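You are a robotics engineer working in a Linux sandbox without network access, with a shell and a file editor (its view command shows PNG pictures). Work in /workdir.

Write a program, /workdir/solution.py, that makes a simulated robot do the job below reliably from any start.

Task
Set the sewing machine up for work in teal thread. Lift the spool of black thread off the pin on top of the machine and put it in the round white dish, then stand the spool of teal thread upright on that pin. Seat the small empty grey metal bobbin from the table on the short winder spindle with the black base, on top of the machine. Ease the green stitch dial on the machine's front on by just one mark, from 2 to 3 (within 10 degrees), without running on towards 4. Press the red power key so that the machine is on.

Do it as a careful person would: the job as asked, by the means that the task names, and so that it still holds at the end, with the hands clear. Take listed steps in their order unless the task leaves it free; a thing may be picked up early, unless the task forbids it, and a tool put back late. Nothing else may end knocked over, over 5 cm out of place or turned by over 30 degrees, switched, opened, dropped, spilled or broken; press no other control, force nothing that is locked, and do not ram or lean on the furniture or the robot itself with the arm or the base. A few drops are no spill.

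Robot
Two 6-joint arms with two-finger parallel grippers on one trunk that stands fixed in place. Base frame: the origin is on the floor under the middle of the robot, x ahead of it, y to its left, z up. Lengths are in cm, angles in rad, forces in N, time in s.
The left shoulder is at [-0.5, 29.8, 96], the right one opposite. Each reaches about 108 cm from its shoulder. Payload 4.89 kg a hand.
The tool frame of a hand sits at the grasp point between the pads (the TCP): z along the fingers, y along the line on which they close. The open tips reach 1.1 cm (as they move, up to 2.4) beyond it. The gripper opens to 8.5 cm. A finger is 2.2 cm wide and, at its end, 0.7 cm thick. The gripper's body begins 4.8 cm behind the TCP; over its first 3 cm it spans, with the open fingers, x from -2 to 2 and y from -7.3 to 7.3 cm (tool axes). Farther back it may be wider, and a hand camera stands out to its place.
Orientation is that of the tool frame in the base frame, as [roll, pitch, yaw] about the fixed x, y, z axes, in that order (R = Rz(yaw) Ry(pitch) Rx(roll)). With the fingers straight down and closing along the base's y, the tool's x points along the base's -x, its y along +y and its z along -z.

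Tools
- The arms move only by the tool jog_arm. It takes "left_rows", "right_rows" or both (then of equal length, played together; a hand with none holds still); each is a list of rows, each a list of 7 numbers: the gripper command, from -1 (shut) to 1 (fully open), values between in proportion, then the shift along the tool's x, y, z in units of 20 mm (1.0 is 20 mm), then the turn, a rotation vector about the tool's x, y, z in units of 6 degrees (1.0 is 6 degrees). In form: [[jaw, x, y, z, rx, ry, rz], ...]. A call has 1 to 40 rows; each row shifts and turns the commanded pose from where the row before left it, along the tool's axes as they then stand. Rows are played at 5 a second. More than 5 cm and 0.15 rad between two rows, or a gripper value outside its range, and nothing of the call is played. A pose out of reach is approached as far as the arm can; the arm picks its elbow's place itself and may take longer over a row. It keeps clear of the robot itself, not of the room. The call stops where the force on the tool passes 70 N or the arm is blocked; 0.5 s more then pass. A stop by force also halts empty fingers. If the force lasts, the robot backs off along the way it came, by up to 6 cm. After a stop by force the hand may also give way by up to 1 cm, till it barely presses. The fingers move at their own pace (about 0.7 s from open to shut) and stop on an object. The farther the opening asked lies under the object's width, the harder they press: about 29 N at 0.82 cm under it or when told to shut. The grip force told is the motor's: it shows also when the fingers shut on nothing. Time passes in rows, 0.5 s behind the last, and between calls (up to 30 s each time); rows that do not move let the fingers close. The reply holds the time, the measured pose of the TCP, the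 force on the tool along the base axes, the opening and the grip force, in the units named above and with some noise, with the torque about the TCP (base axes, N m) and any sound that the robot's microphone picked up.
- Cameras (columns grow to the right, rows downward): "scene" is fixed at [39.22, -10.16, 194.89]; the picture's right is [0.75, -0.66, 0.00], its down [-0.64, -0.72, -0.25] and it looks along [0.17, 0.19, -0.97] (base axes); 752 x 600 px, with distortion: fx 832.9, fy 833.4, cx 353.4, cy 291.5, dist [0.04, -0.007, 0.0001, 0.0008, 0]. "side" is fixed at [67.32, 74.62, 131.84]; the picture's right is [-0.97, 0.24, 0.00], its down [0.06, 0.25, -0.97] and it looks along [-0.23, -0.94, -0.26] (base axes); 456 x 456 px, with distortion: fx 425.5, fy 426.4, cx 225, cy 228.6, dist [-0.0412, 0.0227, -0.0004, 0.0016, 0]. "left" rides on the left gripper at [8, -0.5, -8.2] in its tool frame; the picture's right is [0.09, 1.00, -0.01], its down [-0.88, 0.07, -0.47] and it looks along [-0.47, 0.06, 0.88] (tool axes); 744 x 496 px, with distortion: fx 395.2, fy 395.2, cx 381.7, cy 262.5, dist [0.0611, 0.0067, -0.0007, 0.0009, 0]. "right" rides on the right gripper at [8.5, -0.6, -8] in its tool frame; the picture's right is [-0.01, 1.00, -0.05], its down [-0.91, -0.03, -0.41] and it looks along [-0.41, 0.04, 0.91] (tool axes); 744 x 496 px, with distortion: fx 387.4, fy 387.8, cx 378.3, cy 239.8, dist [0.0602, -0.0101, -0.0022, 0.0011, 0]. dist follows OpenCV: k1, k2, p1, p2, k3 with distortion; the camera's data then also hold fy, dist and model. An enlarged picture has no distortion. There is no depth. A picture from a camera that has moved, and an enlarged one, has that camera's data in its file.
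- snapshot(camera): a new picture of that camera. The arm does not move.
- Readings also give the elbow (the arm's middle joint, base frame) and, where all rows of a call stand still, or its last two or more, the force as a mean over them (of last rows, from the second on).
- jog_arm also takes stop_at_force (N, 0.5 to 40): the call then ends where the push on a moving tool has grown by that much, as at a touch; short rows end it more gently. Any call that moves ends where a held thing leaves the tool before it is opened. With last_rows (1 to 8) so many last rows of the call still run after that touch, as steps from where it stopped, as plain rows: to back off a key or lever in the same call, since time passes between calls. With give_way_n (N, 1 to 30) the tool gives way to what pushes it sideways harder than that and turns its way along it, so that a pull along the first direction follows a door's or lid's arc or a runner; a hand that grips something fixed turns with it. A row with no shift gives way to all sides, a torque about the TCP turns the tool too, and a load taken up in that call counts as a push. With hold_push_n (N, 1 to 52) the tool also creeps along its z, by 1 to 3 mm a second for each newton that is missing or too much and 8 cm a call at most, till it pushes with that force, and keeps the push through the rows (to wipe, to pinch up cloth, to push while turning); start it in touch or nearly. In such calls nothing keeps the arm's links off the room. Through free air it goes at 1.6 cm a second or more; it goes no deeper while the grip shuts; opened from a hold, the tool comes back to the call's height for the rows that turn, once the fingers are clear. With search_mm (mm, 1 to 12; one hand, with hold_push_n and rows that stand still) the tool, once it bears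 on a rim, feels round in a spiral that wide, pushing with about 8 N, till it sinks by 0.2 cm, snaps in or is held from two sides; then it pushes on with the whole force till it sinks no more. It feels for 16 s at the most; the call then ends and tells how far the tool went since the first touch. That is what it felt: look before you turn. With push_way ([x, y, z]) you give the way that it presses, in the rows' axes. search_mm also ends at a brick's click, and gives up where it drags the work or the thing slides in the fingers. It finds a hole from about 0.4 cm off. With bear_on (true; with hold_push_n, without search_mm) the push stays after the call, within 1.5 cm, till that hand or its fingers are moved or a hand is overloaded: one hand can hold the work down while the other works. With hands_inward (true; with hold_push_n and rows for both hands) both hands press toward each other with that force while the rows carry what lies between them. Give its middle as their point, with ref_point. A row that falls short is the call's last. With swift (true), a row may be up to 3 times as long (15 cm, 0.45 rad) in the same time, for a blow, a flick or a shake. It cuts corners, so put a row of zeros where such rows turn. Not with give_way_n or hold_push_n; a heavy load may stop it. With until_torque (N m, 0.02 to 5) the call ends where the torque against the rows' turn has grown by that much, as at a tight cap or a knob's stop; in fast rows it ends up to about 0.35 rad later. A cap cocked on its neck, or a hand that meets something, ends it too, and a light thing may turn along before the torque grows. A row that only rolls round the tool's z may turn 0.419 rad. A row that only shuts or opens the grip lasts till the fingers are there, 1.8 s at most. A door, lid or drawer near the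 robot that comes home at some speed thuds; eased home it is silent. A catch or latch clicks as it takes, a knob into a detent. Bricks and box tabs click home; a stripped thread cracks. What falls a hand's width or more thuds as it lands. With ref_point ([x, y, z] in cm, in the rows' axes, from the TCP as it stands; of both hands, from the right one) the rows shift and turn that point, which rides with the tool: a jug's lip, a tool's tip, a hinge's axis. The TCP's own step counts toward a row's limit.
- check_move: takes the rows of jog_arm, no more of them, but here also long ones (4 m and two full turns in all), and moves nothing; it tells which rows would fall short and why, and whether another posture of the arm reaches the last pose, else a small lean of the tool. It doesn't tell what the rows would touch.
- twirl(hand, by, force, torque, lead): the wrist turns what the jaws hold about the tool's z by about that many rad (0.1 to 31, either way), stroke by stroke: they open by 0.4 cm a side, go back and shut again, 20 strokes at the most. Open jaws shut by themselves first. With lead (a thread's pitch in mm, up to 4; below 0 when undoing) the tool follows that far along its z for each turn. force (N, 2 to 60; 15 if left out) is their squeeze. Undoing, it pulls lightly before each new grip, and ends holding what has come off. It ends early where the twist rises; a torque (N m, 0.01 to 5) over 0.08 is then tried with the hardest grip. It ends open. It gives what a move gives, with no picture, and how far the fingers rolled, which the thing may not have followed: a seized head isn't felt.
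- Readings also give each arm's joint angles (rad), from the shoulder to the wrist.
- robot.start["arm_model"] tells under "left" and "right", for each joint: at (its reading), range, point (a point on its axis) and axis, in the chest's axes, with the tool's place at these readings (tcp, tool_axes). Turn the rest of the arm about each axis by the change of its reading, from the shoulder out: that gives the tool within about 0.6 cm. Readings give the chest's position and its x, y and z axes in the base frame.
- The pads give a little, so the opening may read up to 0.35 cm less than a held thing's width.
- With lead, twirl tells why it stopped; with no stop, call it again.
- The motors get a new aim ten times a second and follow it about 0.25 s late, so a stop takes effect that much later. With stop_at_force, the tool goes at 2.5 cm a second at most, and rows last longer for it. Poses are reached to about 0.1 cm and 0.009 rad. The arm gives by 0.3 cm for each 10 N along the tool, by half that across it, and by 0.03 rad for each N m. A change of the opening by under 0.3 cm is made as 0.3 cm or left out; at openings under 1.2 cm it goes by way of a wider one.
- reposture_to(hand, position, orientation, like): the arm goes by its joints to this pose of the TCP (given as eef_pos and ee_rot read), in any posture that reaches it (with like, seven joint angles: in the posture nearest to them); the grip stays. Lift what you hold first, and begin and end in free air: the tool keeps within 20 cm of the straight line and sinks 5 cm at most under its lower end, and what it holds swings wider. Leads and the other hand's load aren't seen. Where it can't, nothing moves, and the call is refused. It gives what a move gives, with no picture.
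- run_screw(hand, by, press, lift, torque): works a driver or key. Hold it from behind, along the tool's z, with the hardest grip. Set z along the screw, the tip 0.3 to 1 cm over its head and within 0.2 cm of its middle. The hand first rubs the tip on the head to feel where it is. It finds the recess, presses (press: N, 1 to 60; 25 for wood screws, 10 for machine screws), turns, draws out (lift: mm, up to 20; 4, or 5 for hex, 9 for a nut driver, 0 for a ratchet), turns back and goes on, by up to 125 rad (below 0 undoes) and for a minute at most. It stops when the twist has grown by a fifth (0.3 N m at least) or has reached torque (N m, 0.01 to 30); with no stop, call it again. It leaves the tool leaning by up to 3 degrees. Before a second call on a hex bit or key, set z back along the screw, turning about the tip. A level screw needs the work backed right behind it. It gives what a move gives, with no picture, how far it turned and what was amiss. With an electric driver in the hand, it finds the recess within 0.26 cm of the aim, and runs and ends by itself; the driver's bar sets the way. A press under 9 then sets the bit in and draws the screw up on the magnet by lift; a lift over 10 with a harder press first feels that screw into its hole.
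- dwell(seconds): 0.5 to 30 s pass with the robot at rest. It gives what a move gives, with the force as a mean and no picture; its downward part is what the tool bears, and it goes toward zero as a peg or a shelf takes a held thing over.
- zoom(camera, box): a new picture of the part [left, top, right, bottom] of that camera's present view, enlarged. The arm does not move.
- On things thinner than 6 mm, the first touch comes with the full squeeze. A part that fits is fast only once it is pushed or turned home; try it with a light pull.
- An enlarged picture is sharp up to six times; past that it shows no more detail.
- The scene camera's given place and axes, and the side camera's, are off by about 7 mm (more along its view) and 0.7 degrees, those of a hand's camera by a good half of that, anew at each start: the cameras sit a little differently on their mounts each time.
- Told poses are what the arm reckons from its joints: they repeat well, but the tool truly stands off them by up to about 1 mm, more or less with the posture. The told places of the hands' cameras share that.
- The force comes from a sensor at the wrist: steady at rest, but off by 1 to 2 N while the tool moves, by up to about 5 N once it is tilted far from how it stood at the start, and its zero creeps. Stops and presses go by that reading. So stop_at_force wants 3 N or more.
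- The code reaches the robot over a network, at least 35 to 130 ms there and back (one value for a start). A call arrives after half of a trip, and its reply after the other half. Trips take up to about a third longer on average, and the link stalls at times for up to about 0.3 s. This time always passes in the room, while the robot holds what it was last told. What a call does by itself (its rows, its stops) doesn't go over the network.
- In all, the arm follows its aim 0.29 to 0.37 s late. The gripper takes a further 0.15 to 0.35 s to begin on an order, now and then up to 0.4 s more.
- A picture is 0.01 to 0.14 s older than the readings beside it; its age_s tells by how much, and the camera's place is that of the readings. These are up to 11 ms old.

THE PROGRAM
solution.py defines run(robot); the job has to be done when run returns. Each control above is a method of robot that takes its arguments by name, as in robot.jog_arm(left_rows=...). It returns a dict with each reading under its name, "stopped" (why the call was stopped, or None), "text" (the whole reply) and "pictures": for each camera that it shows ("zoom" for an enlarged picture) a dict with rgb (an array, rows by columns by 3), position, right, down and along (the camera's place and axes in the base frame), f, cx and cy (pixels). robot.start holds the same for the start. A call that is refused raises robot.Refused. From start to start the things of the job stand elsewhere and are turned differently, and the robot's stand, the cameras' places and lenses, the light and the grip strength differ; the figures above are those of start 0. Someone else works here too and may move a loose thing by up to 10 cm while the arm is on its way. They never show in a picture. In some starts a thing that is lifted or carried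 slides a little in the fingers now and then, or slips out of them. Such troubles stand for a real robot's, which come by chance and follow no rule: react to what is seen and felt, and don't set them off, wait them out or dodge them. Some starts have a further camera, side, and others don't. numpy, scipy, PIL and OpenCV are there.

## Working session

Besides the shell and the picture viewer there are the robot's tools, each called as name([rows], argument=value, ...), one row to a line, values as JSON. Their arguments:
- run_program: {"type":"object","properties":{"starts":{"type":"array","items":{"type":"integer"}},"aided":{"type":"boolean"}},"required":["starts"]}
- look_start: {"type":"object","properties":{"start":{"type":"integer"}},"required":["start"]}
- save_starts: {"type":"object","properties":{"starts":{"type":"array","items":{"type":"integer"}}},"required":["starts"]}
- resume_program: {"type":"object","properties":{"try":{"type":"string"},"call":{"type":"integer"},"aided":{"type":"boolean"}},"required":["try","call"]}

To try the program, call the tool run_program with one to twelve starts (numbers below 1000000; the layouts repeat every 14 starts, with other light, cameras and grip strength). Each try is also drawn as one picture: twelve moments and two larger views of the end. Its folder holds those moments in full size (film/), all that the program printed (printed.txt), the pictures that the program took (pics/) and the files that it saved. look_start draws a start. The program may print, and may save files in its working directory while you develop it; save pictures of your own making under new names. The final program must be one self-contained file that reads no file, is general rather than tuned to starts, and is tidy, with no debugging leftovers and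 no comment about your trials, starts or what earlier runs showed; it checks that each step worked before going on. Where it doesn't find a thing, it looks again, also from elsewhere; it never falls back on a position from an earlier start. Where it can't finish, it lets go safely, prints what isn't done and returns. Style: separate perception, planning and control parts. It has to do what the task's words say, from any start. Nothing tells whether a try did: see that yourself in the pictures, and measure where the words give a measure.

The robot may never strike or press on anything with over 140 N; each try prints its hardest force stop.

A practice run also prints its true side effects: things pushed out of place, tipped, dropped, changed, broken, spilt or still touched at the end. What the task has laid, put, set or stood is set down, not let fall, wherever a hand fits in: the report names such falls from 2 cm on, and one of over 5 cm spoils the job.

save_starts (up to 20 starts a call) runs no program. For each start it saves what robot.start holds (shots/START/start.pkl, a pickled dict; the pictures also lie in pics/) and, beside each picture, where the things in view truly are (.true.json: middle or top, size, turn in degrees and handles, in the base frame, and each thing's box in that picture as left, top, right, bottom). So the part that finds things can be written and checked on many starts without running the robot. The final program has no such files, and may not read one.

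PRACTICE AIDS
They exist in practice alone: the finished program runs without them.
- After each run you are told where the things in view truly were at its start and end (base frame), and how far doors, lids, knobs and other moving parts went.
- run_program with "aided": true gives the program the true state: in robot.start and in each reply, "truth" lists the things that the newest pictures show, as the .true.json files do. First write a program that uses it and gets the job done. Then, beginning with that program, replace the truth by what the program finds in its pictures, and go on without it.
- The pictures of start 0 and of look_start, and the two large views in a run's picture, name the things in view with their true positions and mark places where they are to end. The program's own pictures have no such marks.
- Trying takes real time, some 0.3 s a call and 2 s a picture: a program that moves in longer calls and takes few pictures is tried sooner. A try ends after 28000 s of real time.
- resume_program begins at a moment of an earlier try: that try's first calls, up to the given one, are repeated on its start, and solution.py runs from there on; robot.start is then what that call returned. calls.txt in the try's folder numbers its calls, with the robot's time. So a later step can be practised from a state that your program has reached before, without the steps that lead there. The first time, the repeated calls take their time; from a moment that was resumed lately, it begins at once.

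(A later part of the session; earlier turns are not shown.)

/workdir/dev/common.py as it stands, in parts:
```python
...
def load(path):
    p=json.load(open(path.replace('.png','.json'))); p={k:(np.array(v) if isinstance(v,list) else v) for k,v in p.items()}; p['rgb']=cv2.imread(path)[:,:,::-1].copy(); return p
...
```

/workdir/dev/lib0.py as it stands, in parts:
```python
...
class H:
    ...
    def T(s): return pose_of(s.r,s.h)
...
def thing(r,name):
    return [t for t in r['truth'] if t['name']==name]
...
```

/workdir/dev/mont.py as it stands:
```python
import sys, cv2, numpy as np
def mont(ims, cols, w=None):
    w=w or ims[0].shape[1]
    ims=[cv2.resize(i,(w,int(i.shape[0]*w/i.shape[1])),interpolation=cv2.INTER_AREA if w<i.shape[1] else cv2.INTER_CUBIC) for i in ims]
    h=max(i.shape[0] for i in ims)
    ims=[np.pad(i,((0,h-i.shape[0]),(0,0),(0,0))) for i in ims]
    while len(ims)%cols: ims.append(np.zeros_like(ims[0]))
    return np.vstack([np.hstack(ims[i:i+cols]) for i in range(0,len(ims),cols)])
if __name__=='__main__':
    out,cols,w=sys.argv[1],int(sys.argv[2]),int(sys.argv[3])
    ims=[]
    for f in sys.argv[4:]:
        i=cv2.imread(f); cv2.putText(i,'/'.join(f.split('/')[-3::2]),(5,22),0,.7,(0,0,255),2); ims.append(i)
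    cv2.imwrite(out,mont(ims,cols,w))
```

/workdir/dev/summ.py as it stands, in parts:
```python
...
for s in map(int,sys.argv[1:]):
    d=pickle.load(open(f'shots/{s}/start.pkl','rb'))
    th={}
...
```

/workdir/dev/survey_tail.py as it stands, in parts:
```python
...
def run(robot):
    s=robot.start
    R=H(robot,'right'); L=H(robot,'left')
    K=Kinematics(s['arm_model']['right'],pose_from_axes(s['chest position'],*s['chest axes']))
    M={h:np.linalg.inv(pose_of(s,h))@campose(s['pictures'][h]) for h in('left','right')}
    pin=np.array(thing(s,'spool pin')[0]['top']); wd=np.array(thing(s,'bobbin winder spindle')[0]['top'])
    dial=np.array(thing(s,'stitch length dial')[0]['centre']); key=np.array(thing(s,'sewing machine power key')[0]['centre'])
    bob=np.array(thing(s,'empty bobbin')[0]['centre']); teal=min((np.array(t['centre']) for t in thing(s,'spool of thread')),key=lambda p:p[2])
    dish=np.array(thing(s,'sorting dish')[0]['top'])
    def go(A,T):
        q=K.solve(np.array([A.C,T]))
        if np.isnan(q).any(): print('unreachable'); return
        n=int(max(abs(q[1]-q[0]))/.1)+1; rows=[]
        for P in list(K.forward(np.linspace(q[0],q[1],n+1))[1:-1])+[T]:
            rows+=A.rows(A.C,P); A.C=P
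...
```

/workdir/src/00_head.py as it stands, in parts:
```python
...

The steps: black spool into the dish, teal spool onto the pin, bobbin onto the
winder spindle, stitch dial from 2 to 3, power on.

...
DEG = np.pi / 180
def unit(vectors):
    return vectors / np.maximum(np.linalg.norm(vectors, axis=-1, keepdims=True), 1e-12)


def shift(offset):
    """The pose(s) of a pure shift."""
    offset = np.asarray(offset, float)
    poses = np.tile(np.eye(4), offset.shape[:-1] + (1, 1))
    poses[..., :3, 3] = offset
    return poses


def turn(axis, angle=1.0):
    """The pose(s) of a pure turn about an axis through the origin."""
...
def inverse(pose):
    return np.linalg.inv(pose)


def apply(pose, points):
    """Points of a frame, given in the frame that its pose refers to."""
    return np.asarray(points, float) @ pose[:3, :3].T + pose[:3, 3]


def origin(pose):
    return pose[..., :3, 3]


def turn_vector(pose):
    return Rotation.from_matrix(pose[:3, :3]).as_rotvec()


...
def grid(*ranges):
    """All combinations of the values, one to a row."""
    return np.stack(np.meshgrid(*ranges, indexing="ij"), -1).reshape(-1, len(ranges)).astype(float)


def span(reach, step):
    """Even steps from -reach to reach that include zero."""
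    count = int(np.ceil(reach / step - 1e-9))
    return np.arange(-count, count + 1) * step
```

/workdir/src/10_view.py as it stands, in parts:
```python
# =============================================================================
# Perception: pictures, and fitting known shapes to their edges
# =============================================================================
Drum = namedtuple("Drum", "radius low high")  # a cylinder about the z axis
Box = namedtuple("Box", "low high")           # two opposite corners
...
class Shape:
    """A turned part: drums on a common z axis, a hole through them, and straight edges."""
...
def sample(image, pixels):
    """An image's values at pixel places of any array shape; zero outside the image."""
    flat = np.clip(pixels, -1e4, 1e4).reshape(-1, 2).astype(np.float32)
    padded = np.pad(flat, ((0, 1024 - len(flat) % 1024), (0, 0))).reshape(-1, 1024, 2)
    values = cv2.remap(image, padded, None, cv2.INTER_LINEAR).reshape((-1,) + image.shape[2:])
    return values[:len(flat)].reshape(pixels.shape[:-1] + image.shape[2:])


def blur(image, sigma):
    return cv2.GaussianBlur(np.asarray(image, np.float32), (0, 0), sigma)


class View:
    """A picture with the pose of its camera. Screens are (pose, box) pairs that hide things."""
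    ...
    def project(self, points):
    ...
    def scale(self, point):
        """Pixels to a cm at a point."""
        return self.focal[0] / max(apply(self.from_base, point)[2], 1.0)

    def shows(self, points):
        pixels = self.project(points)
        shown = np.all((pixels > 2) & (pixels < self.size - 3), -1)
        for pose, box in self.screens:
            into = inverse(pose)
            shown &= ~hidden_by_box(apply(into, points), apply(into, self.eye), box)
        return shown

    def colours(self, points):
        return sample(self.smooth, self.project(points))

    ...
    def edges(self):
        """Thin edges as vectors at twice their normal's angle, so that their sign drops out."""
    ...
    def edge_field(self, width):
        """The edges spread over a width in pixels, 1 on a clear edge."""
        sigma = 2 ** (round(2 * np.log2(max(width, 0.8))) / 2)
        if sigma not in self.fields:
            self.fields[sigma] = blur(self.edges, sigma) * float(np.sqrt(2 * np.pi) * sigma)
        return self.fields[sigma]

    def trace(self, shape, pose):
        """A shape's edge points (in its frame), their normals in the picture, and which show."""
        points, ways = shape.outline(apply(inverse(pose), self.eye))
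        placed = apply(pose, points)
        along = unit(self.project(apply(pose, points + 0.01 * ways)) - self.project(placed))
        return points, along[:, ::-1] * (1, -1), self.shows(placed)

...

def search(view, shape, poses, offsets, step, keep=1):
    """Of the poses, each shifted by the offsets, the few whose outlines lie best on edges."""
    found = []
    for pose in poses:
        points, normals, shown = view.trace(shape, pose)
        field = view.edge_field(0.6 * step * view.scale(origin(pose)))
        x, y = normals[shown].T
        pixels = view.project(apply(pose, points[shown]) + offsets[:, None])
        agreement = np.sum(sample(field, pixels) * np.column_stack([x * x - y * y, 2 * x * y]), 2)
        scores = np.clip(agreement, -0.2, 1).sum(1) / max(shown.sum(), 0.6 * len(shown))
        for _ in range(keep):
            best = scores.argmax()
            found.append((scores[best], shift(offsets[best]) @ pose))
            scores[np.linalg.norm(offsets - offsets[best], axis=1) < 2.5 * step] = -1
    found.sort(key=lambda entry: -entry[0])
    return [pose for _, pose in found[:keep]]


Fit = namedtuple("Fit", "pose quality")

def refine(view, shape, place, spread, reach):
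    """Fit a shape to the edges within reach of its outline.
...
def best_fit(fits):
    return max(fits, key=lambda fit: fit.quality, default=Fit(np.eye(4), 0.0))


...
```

View /workdir/dev/m1.png

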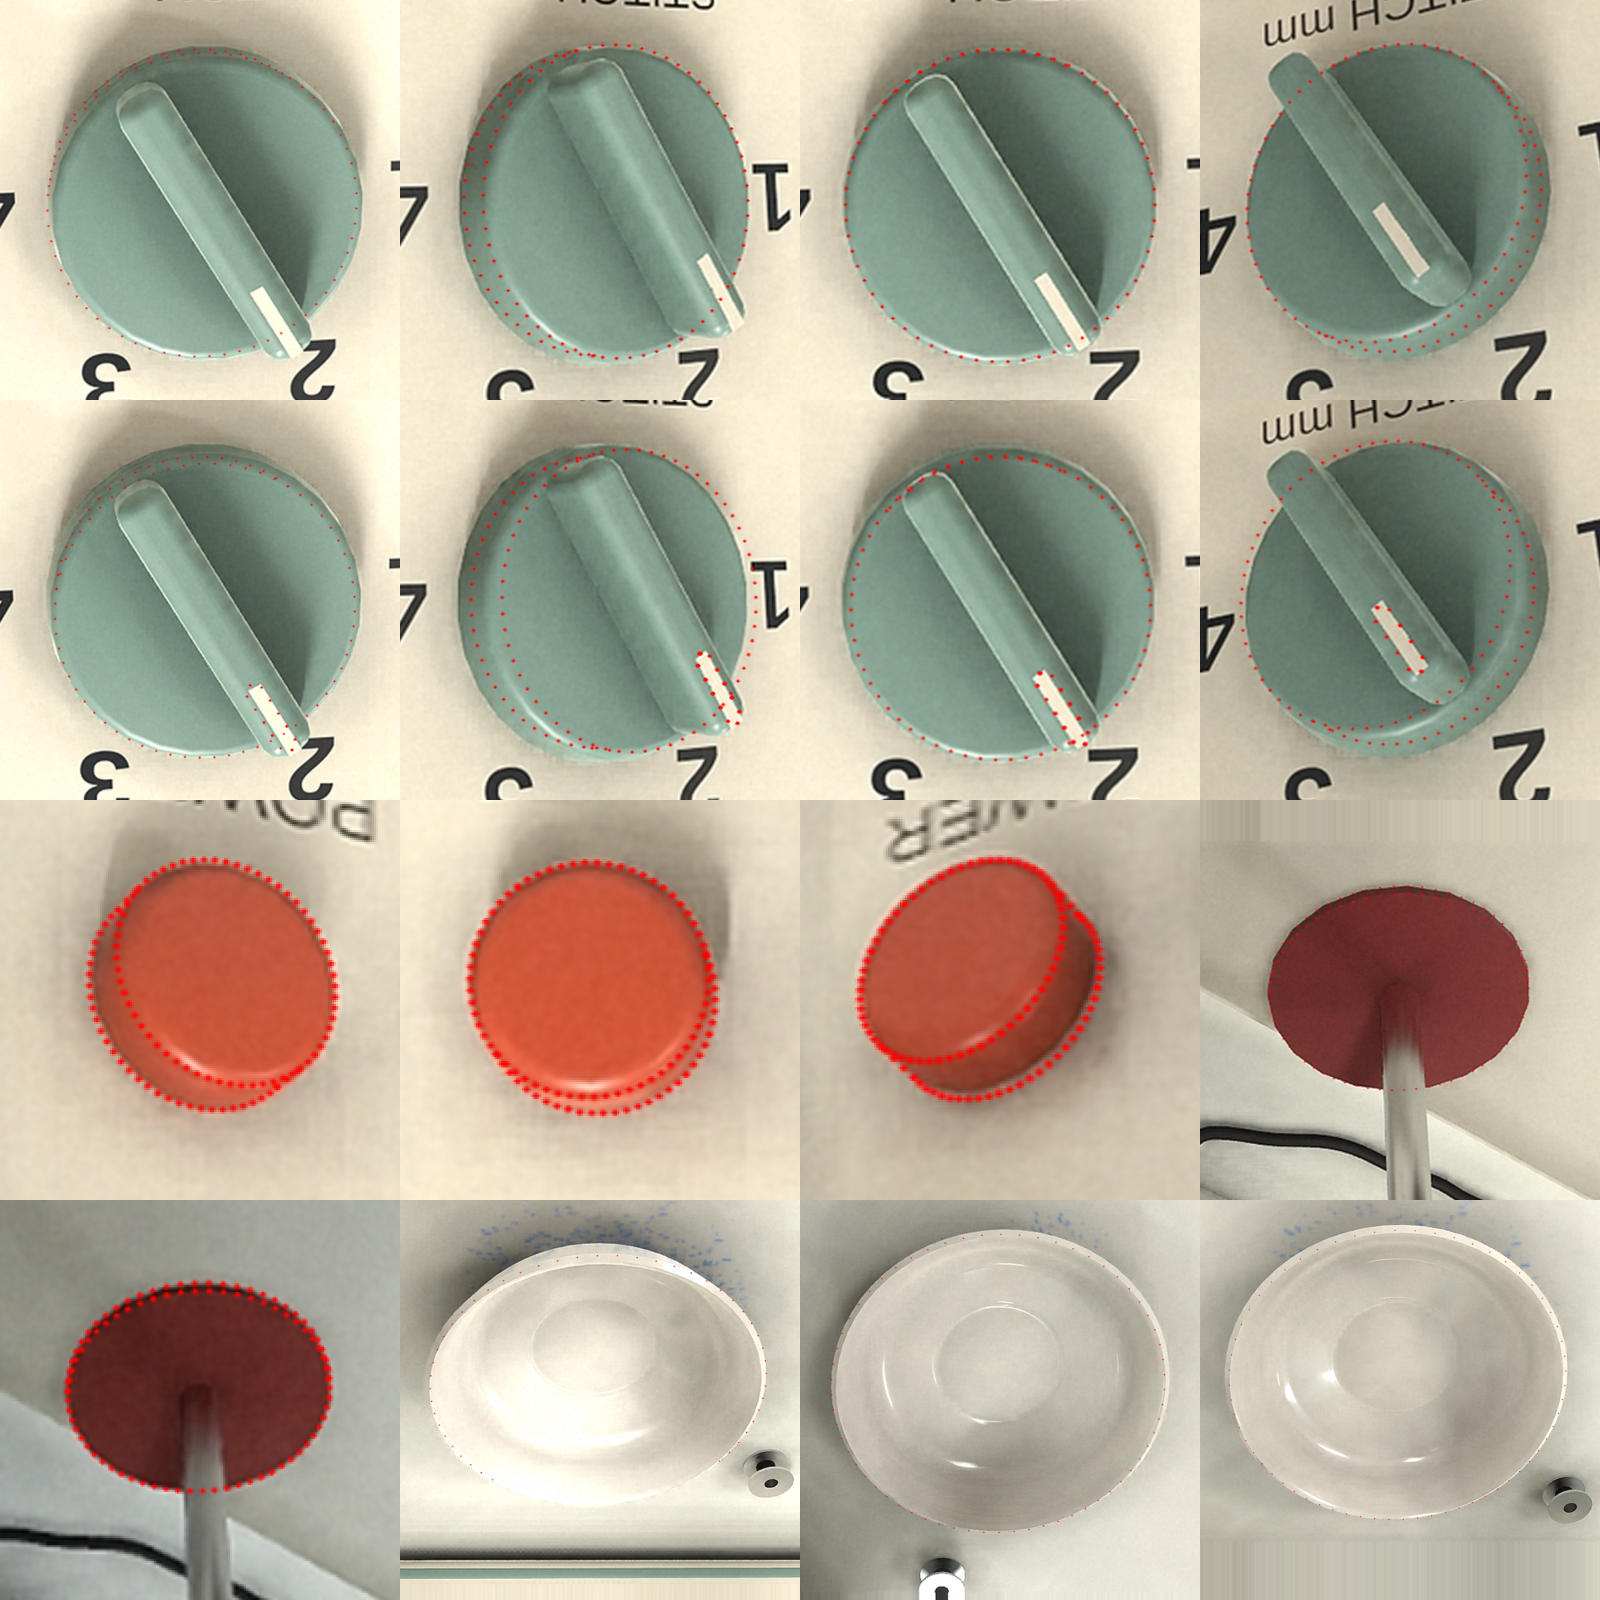

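```bash
cd /workdir && cat > src/12_find.py <<'E'
# =============================================================================
# Perception: the things of the job
# =============================================================================

def reel(radius, height, flange, core, bore):
    half = height / 2
    return Shape((Drum(radius, -half, flange - half), Drum(core, flange - half, half - flange),
                  Drum(radius, half - flange, half)), bore)


Loose = namedtuple("Loose", "name shape colour")
SPOOL = reel(radius=1.54, height=5.0, flange=0.3, core=1.41, bore=0.41)
BLACK_SPOOL = Loose("black spool", SPOOL, "dark")
TEAL_SPOOL = Loose("teal spool", SPOOL, "teal")
BOBBIN = Loose("bobbin", reel(radius=1.02, height=1.15, flange=0.125, core=0.43, bore=0.31), None)
DISH = Loose("dish", Shape((Drum(6.0, 3.4, 3.4),)), "light")  # its rim, seen from its foot
DISH_FLOOR = 0.7

# The machine's frame: the origin lies where the winder spindle leaves its base,
# x points from the front to the back, y toward the needle and z up.
Part = namedtuple("Part", "name shape pose height")
FACING_FRONT = turn(Y, -90 * DEG)
WINDER = Part("winder spindle", Shape((Drum(1.185, -0.43, 0),)), np.eye(4), 1.7)
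PIN = Part("spool pin", Shape((Drum(1.68, -0.15, 0),)), shift((2.5, 8.0, 0.17)), 5.0)
DIAL = Part("stitch dial", Shape((Drum(2.4, 0.1, 0.6),)),
            shift((-6.3, -0.2, -6.64)) @ FACING_FRONT, 2.02)
POWER_KEY = Part("power key", Shape((Drum(0.92, 0, 0.58),)),
                 shift((-6.3, -3.3, -15.24)) @ FACING_FRONT, 0.65)
DIAL_RIDGE = 0.8
DIAL_MARKS = {1: -90 * DEG, 2: -30 * DEG, 3: 30 * DEG, 4: 90 * DEG}  # clockwise from the top
MACHINE_FOOT = -27.43
MACHINE_BED = Box((-8.5, -6.5, MACHINE_FOOT), (8.5, 32.5, -20.1))
MACHINE_BODY = (MACHINE_BED,
                Box((-6.3, -6.3, -20.1), (6.3, 5.3, -0.45)),   # pillar
                Box((-4.6, 5.3, -8.5), (4.9, 20.5, 0.0)),      # arm
                Box((-5.4, 20.3, -14.0), (5.6, 29.5, 0.5)),    # head
                Box((-3.6, -9.1, -9.9), (4.2, -6.3, -2.0)))    # handwheel


def ramp(values, low, high):
    return np.clip((values - low) / (high - low), 0, 1)


def colour_classes(rgb, white):
    """How well colours fit each name, from 0 to 1, given the picture's white."""
    red, green, blue = np.moveaxis((rgb + 3) / (white + 3), -1, 0)
    level = (red + green + blue) / 3
    cool, leafy = (green - red) / (green + red), (green - blue) / (green + blue)
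    return {"light": ramp(level, 0.45, 0.65) * ramp(abs(cool), 0.09, 0.05),
            "dark": ramp(level, 0.42, 0.28) * ramp(abs(cool), 0.3, 0.2),
            "green": ramp(cool, 0.04, 0.1) * ramp(leafy, -0.04, -0.01) * ramp(level, 0.2, 0.3),
            "teal": ramp(cool, 0.15, 0.3) * ramp(abs(leafy), 0.25, 0.15),
            "red": ramp(cool, -0.12, -0.25)}


def white_of(view):
    return np.percentile(view.rgb[::4, ::4], 85, axis=(0, 1)).astype(np.float32)


def machine_swatches():
    """Patches of the machine's surface as (colour, points, outward normal, weight)."""
    ring = apply_turns(2.2 * X - 0.45 * Z, 8)
    return [("green", grid((-4.2, 0, 4.2), (21.3, 25, 28.7), [0.4]), Z, 2),
            ("green", grid([-5.2], (21.5, 28.5), (-12.5, -7, -1.5)), -X, 1),
            ("green", grid((-1, 0.3, 1.6), [-7.6], [-2.3]), Z, 1),
            ("green", grid([-7.3], (-1.4, 1), (-7.8, -5.4)), -X, 1),
            ("light", grid((-3, 0, 3), (13, 19), [0]), Z, 1),
            ("light", grid((-4.5, 4.5), (-4.5, 3.5), [-0.45]), Z, 1),
            ("light", grid([-6.3], (-4, 3.5), (-12.5, -2.5)), -X, 1),
            ("light", grid([-4.6], (8, 19), (-7, -1.5)), -X, 1),
            ("light", ring, Z, 1),
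            ("dark", apply_turns(0.75 * X, 6), Z, 2),
            ("red", grid([-6.9], [-3.3], [-15.2]), -X, 1)]


def apply_turns(point, count):
    """A point repeated evenly round the z axis."""
    return turn(Z, np.arange(count) * 2 * np.pi / count)[:, :3, :3] @ point


def find_machine(views):
    """The machine's rough pose: the one for which its colours match the pictures best."""
    maps = [colour_classes(view.rgb, white_of(view)) for view in views]

    def score(states, softness):
        poses = shift(states[:, :3]) @ turn(Z, states[:, 3])
        total = np.zeros(len(poses))
        for view, classes in zip(views, maps):
            sigma = softness * view.scale(states[:, :3].mean(0))
            soft = {name: blur(image, sigma) for name, image in classes.items()}
            for colour, points, normal, weight in machine_swatches():
                placed = points @ poses[:, :3, :3].swapaxes(1, 2) + origin(poses)[:, None]
                facing = np.sum(poses[:, :3, :3] @ normal * unit(view.eye - placed[:, 0]), 1)
                match = sample(soft[colour], view.project(placed)).mean(1)
                total += weight * ramp(facing, 0, 0.2) * match
        return total

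    def improve(state):
        for step in (1.0, 1.0, 0.5, 0.25):
            states = state + grid(*[span(2 * step, step)] * 3, span(4 * step, 2 * step) * DEG)
            scores = score(states, 0.25 + 0.25 * step)
            state = states[scores.argmax()]
        return Fit(shift(state[:3]) @ turn(Z, state[3]), scores.max())

    states = grid(np.arange(40, 100, 2.5), span(40, 2.5), np.arange(95, 120, 4), span(36, 12) * DEG)
    return best_fit(map(improve, states[np.argsort(-score(states, 1.0))[:4]]))


def machine_screens(machine):
    return [(machine, box) for box in MACHINE_BODY]


def resting_poses(thing, lying):
    """The ways in which a thing rests on a spot of the table."""
    if thing is DISH:
        return [np.diag([size, size, 1, 1]) for size in 1 + span(0.15, 0.05)]
    if lying:
        return list(shift(thing.shape.radius * Z) @ turn(Z, np.arange(0, 180, 12) * DEG) @ FACING_FRONT)
    return [shift(-thing.shape.low * Z)]


def refine_resting(view, thing, pose, reach):
    """Fit a thing that rests on the table, or a dish of unknown width."""
    def place(values):
        if thing is DISH:
            return shift((*values[:2], 0)) @ pose @ np.diag([1 + values[2], 1 + values[2], 1, 1])
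        return shift(origin(pose) + (*values[:2], 0)) @ turn(Z, values[2]) @ shift(-origin(pose)) @ pose
    return refine(view, thing.shape, place, (1, 1, 0.3), reach)


def likeness(view, white, thing, pose):
    """How well the colours round a pose suit the thing, from 0 to 1."""
    def part_of(colour, points):
        points = points[view.shows(points)]
        return colour_classes(view.colours(points), white)[colour].mean() if len(points) else 0.5

    shape, eye = thing.shape, apply(inverse(pose), view.eye)
    around = origin(pose) + apply_turns((shape.radius + 2) * X, 16)
    fit = ramp(part_of("light", around), 0.0, 0.3)
    if thing is DISH:
        inside = np.vstack([apply_turns(part * shape.radius * X + shape.high * Z, 12) for part in (0.5, 0.8)])
        return fit * ramp(part_of("light", apply(pose, inside)), 0.3, 0.7)
    face = np.sign(eye[2]) * shape.high * Z
    if abs(unit(eye - face)[2]) > 0.5:
        hole, flange = (np.median(view.colours(apply(pose, apply_turns(radius * X + face, 8))))
                        for radius in (0.3 * shape.bore, 0.65 * shape.radius))
        fit *= 0.5 + 0.5 * ramp(hole / (flange + 1), 0.95, 0.8)
    if thing.colour and abs(unit(eye)[2]) < 0.98:
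        core = shape.drums[1]
        side = core.radius * unit(eye * (1, 1, 0)) + np.outer((-0.5, -0.25, 0), face)
        fit *= 0.2 + 0.8 * ramp(part_of(thing.colour, apply(pose, side)), 0.0, 0.5)
    return fit


def find_resting(view, thing, machine, middle, reach, lying=False):
    """Candidates for a thing on the table within reach of a point, the likeliest first."""
    tile = 8.0
    step = min(thing.shape.radius / 5, 0.3)
    offsets = grid(span(tile / 2, step), span(tile / 2, step), [0])
    foot = np.append(middle[:2], origin(machine)[2] + MACHINE_FOOT)
    white, fits = white_of(view), []
    for spot in foot + grid(span(reach - tile / 2, tile), span(reach - tile / 2, tile), [0]):
        if not view.shows(spot + offsets[::7]).any():
            continue
        poses = [shift(spot) @ pose for pose in resting_poses(thing, lying)]
        for start in search(view, thing.shape, poses, offsets, step, keep=2, least=0.15):
            fit = refine_resting(view, thing, start, 1.5 * step)
            if box_distance(apply(inverse(machine), origin(fit.pose)), MACHINE_BED) > 0:
                fits.append(Fit(fit.pose, fit.quality * likeness(view, white, thing, fit.pose)))
    fits.sort(key=lambda fit: -fit.quality)
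    return [fit for i, fit in enumerate(fits)
            if all(np.linalg.norm(origin(fit.pose - other.pose)) > 1.5 for other in fits[:i])]


def box_distance(points, box):
    beyond = np.maximum(np.array(box.low) - points, points - np.array(box.high))
    return np.linalg.norm(np.maximum(beyond, 0), axis=-1) + np.minimum(beyond.max(-1), 0)


E
python3 - <<'E'
s=open('/workdir/src/10_view.py').read()
old=s[s.index("def search("):s.index("Fit = namedtuple")]
new='''def search(view, shape, poses, offsets, step, keep=1, least=0.0):
    """Of the poses, each shifted by the offsets, the few whose outlines lie best on edges."""
    found = []
    for pose in poses:
        points, normals, _ = view.trace(shape, pose)
        field = view.edge_field(0.6 * step * view.scale(origin(pose)))
        x, y = normals.T
        pixels = view.project(apply(pose, points) + offsets[:, None])
        agreement = np.sum(sample(field, pixels) * np.column_stack([x * x - y * y, 2 * x * y]), 2)
        scores = np.clip(agreement, -0.2, 1).mean(1)
        for _ in range(keep):
            best = scores.argmax()
            found.append((scores[best], shift(offsets[best]) @ pose))
            scores[np.linalg.norm(offsets - offsets[best], axis=1) < 2.5 * step] = -1
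    found.sort(key=lambda entry: -entry[0])
    return [pose for score, pose in found[:keep] if score > least]


'''
open('/workdir/src/10_view.py','w').write(s.replace(old,new))
E
cat >> dev/common.py <<'E'
def truth(s):
    th={}
    for f in glob.glob(f'/workdir/shots/{s%14}/pics/*.true.json'):
        for t in json.load(open(f))['things']:
            n=t['name']
            if n=='spool of thread': n='teal' if t['centre'][2]<95 else 'black'
            if n=='sorting dish' and 'top' not in t: continue
            th[n]=t
    w=np.array(th['bobbin winder spindle']['top']); a=th['stitch length dial']['axis']; yaw=np.arctan2(a[1],a[0])*.7+.3*np.radians(th['spool pin']['yaw']+90)
    return dict(machine=shift(w)@turn(Z,yaw),teal=np.array(th['teal']['centre']),bobbin=np.array(th['empty bobbin']['centre']),dish=np.array(th['sorting dish']['top'])-.7*Z,dish_r=th['sorting dish']['size'][0])
E
cat > dev/t5.py <<'E'
from common import *
for s in map(int,sys.argv[1:]):
    d=pickle.load(open(f'shots/{s}/start.pkl','rb')); T=truth(s); t=time.time()
    fit=find_machine([View(d['pictures'][c]) for c in('scene','left','right')])
    E=inverse(T['machine'])@fit.pose; out=f"{s:3d} M {np.round(origin(E),1)} {turn_vector(E)[2]/DEG:5.1f} q{fit.quality:4.1f} {time.time()-t:.1f}s"
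    v=View(d['pictures']['scene'],screens=machine_screens(T['machine']))
    for th,k in((TEAL_SPOOL,'teal'),(BOBBIN,'bobbin'),(DISH,'dish')):
        t=time.time(); fs=find_resting(v,th,T['machine'],apply(T['machine'],(-6,10,0)),44)
        good=[np.linalg.norm(origin(f.pose)-T[k])<3.5 for f in fs]; r=good.index(True) if any(good) else -1
        out+=f" | {k} rank {r} q {fs[r].quality if r>=0 else 0:.2f} other {max([f.quality for f,g in zip(fs,good) if not g],default=0):.2f} {time.time()-t:.1f}s"
    print(out,flush=True)
E
export OMP_NUM_THREADS=1 OPENBLAS_NUM_THREADS=1; python3 dev/t5.py $(seq 0 19) > /tmp/a & python3 dev/t5.py $(seq 20 39) > /tmp/b; wait; cat /tmp/a /tmp/b
```

```text
  0 M [ 0.8  0.3 -1.2]  -0.6 q29.8 1.4s | teal rank 0 q 0.89 other 0.37 4.2s | bobbin rank 0 q 0.88 other 0.38 5.6s | dish rank 0 q 1.00 other 0.64 4.6s
  1 M [-0.2 -0.5  0.2]  -0.6 q22.2 1.3s | teal rank 0 q 0.46 other 0.23 4.5s | bobbin rank 0 q 0.91 other 0.65 5.7s | dish rank 0 q 1.00 other 0.56 5.0s
  2 M [  3.2   2.5 -13.3]  -0.7 q22.1 1.3s | teal rank 0 q 0.87 other 0.26 4.1s | bobbin rank 0 q 0.85 other 0.46 5.6s | dish rank 0 q 1.00 other 0.48 5.1s
  3 M [ -2.   10.4 -12.1]  37.6 q16.9 1.4s | teal rank 0 q 0.82 other 0.22 4.1s | bobbin rank 0 q 0.90 other 0.41 5.3s | dish rank 0 q 0.84 other 0.48 4.6s
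  4 M [ 1.2 -0.2 -1.7]  -0.1 q22.8 1.3s | teal rank 0 q 0.30 other 0.16 4.4s | bobbin rank 0 q 0.77 other 0.38 5.8s | dish rank 0 q 0.94 other 0.47 5.1s
  5 M [ 0.4 -0.4 -0.8]  -0.4 q24.5 1.3s | teal rank 0 q 0.89 other 0.20 4.2s | bobbin rank 0 q 0.95 other 0.44 5.7s | dish rank 0 q 0.81 other 0.50 5.1s
  6 M [ 0.5 -0.5 -1. ]  -0.6 q23.6 1.3s | teal rank 0 q 0.78 other 0.38 4.0s | bobbin rank 0 q 0.97 other 0.45 5.2s | dish rank 0 q 1.00 other 0.65 4.5s
  7 M [ 0.3 -0.3  0. ]  -0.3 q29.2 1.4s | teal rank 1 q 0.41 other 0.52 5.0s | bobbin rank 0 q 1.00 other 0.33 6.3s | dish rank 0 q 1.00 other 0.49 5.4s
  8 M [ 0.6 -0.4  0.2]  -0.9 q21.0 1.5s | teal rank 0 q 0.82 other 0.17 3.8s | bobbin rank 0 q 0.72 other 0.38 5.0s | dish rank 0 q 0.98 other 0.40 4.4s
  9 M [-0.1  0.2 -0.2]   0.8 q20.5 1.4s | teal rank 0 q 0.81 other 0.40 3.8s | bobbin rank 0 q 0.83 other 0.35 5.1s | dish rank 0 q 1.00 other 0.53 4.6s
 10 M [ 0.3  0.1 -0.3]   0.2 q23.8 1.4s | teal rank 0 q 0.88 other 0.38 4.1s | bobbin rank 0 q 1.00 other 0.43 5.4s | dish rank 0 q 0.89 other 0.51 5.2s
 11 M [ 1.7  0.1 -1.3]   0.8 q26.8 1.5s | teal rank 0 q 0.80 other 0.31 3.8s | bobbin rank 0 q 0.88 other 0.47 5.0s | dish rank 0 q 0.85 other 0.52 4.7s
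 12 M [ 0.6  0.  -0.8]   1.4 q24.8 1.3s | teal rank 0 q 0.73 other 0.28 3.6s | bobbin rank 0 q 0.98 other 0.50 5.1s | dish rank 0 q 0.92 other 0.60 4.4s
 13 M [ 1.2  0.3 -1.2]  -0.3 q24.3 1.4s | teal rank 0 q 0.74 other 0.21 4.2s | bobbin rank 0 q 0.71 other 0.30 5.5s | dish rank 0 q 0.89 other 0.42 4.6s
 14 M [ 0.8  0.  -1.2]  -0.1 q25.3 1.3s | teal rank 0 q 0.74 other 0.27 3.6s | bobbin rank 0 q 0.84 other 0.35 5.4s | dish rank 0 q 0.87 other 0.65 4.5s
 15 M [ 0.7  1.1 -6.3]  -1.1 q21.7 1.3s | teal rank 0 q 0.76 other 0.24 3.9s | bobbin rank 0 q 0.84 other 0.41 5.6s | dish rank 0 q 0.90 other 0.44 4.8s
 16 M [ 2.5  0.7 -7.6]  -0.7 q22.3 1.3s | teal rank 0 q 0.82 other 0.41 4.3s | bobbin rank 0 q 0.96 other 0.47 6.0s | dish rank 0 q 1.00 other 0.57 4.9s
 17 M [  3.7   1.3 -11.4]   5.1 q19.7 1.3s | teal rank 1 q 0.28 other 0.48 4.0s | bobbin rank 0 q 1.00 other 0.43 5.5s | dish rank 0 q 1.00 other 0.51 4.8s
 18 M [ 1.1  0.5 -7.5]  -2.1 q17.3 1.3s | teal rank 0 q 0.72 other 0.33 3.6s | bobbin rank 0 q 0.74 other 0.47 5.2s | dish rank 0 q 0.98 other 0.60 4.2s
 19 M [ 0.8  0.1 -6.1]   1.1 q18.0 1.4s | teal rank 0 q 0.83 other 0.32 4.1s | bobbin rank 0 q 0.77 other 0.42 5.9s | dish rank 0 q 0.90 other 0.57 4.9s
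 20 M [ 2.1  0.8 -2.3]   1.4 q23.1 1.4s | teal rank 0 q 0.85 other 0.71 4.4s | bobbin rank 0 q 1.00 other 0.46 5.7s | dish rank 0 q 1.00 other 0.62 4.8s
 21 M [ 0.3 -0.3  0.2]  -2.3 q26.0 1.4s | teal rank 0 q 0.90 other 0.53 4.3s | bobbin rank 0 q 0.64 other 0.53 5.8s | dish rank 0 q 1.00 other 0.55 5.0s
 22 M [-0.7 -1.   0.2]  -0.9 q22.7 1.4s | teal rank 0 q 0.83 other 0.31 3.7s | bobbin rank 0 q 0.81 other 0.48 4.9s | dish rank 0 q 0.87 other 0.42 4.5s
 23 M [  3.1   3.5 -14.4]  -0.7 q17.7 1.4s | teal rank 0 q 0.78 other 0.23 4.1s | bobbin rank 0 q 0.80 other 0.32 5.3s | dish rank 0 q 0.82 other 0.43 4.6s
 24 M [ 0.6 -0.4 -1.3]  -1.3 q24.3 1.3s | teal rank 0 q 0.87 other 0.40 3.7s | bobbin rank 0 q 0.89 other 0.41 5.7s | dish rank 0 q 0.97 other 0.46 4.8s
 25 M [  4.3   3.5 -11.3]  -3.2 q21.8 1.3s | teal rank 0 q 0.74 other 0.24 3.7s | bobbin rank 0 q 0.86 other 0.41 5.0s | dish rank 0 q 0.95 other 0.59 4.2s
 26 M [10.6  3.3 -7.5]  24.4 q19.3 1.3s | teal rank 0 q 0.85 other 0.18 3.7s | bobbin rank 0 q 0.64 other 0.43 4.7s | dish rank 0 q 1.00 other 0.43 4.2s
 27 M [ 0.7  0.5 -0.8]   0.2 q25.0 1.3s | teal rank 0 q 0.79 other 0.48 3.9s | bobbin rank 4 q 0.34 other 0.53 5.8s | dish rank 0 q 1.00 other 0.55 5.1s
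 28 M [ 0.8  0.3 -1.2]  -1.1 q27.9 1.4s | teal rank 0 q 0.86 other 0.24 4.5s | bobbin rank 0 q 0.84 other 0.40 5.6s | dish rank 0 q 1.00 other 0.53 4.8s
 29 M [-0.5 -0.2 -0.3]  -0.1 q25.1 1.4s | teal rank 0 q 0.96 other 0.43 4.4s | bobbin rank 0 q 0.97 other 0.43 6.1s | dish rank 0 q 1.00 other 0.60 4.9s
 30 M [-0.5 -0.1 -0.3]   0.3 q23.0 1.4s | teal rank 0 q 0.76 other 0.21 3.9s | bobbin rank 0 q 0.71 other 0.43 5.2s | dish rank 0 q 0.97 other 0.47 4.9s
 31 M [-0.   0.2  0.7]  -0.4 q24.3 1.4s | teal rank 0 q 0.82 other 0.37 4.2s | bobbin rank 0 q 0.92 other 0.39 5.9s | dish rank 0 q 0.89 other 0.49 4.9s
 32 M [-0.3 -0.4 -0.5]   0.4 q24.2 1.4s | teal rank 6 q 0.24 other 0.34 3.9s | bobbin rank 0 q 0.80 other 0.64 5.5s | dish rank 0 q 0.92 other 0.62 4.7s
 33 M [ 2.1  0.9 -4.1]   2.6 q21.3 1.3s | teal rank 0 q 0.85 other 0.23 4.2s | bobbin rank 0 q 0.69 other 0.48 5.5s | dish rank 0 q 0.90 other 0.59 4.2s
 34 M [ 0.1  0.  -0.8]  -0.1 q22.1 1.3s | teal rank 0 q 0.75 other 0.29 3.9s | bobbin rank 0 q 1.00 other 0.46 5.3s | dish rank 0 q 0.90 other 0.46 4.6s
 35 M [ 0.1 -0.3 -0.5]  -0.3 q26.1 1.4s | teal rank 0 q 0.79 other 0.35 3.9s | bobbin rank 0 q 0.76 other 0.43 5.4s | dish rank 0 q 0.90 other 0.46 4.6s
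 36 M [ 0.2  0.2 -0.8]  -0.4 q28.1 1.4s | teal rank 0 q 0.83 other 0.36 4.0s | bobbin rank 0 q 0.87 other 0.44 5.3s | dish rank 0 q 0.97 other 0.50 4.7s
 37 M [ 0.4  0.2 -0.7]  -0.7 q25.2 1.3s | teal rank 0 q 0.83 other 0.29 3.8s | bobbin rank 0 q 0.89 other 0.43 5.4s | dish rank 0 q 0.84 other 0.48 4.4s
 38 M [ 0.   0.1 -0.5]  -0.8 q29.1 1.4s | teal rank 0 q 0.78 other 0.34 4.1s | bobbin rank 0 q 0.91 other 0.43 5.7s | dish rank 0 q 0.87 other 0.50 4.9s
 39 M [ 0.4  0.5 -0.8]  -1.2 q24.5 1.3s | teal rank 0 q 0.79 other 0.37 3.9s | bobbin rank 0 q 0.91 other 0.30 4.7s | dish rank 0 q 0.98 other 0.53 4.4s
```

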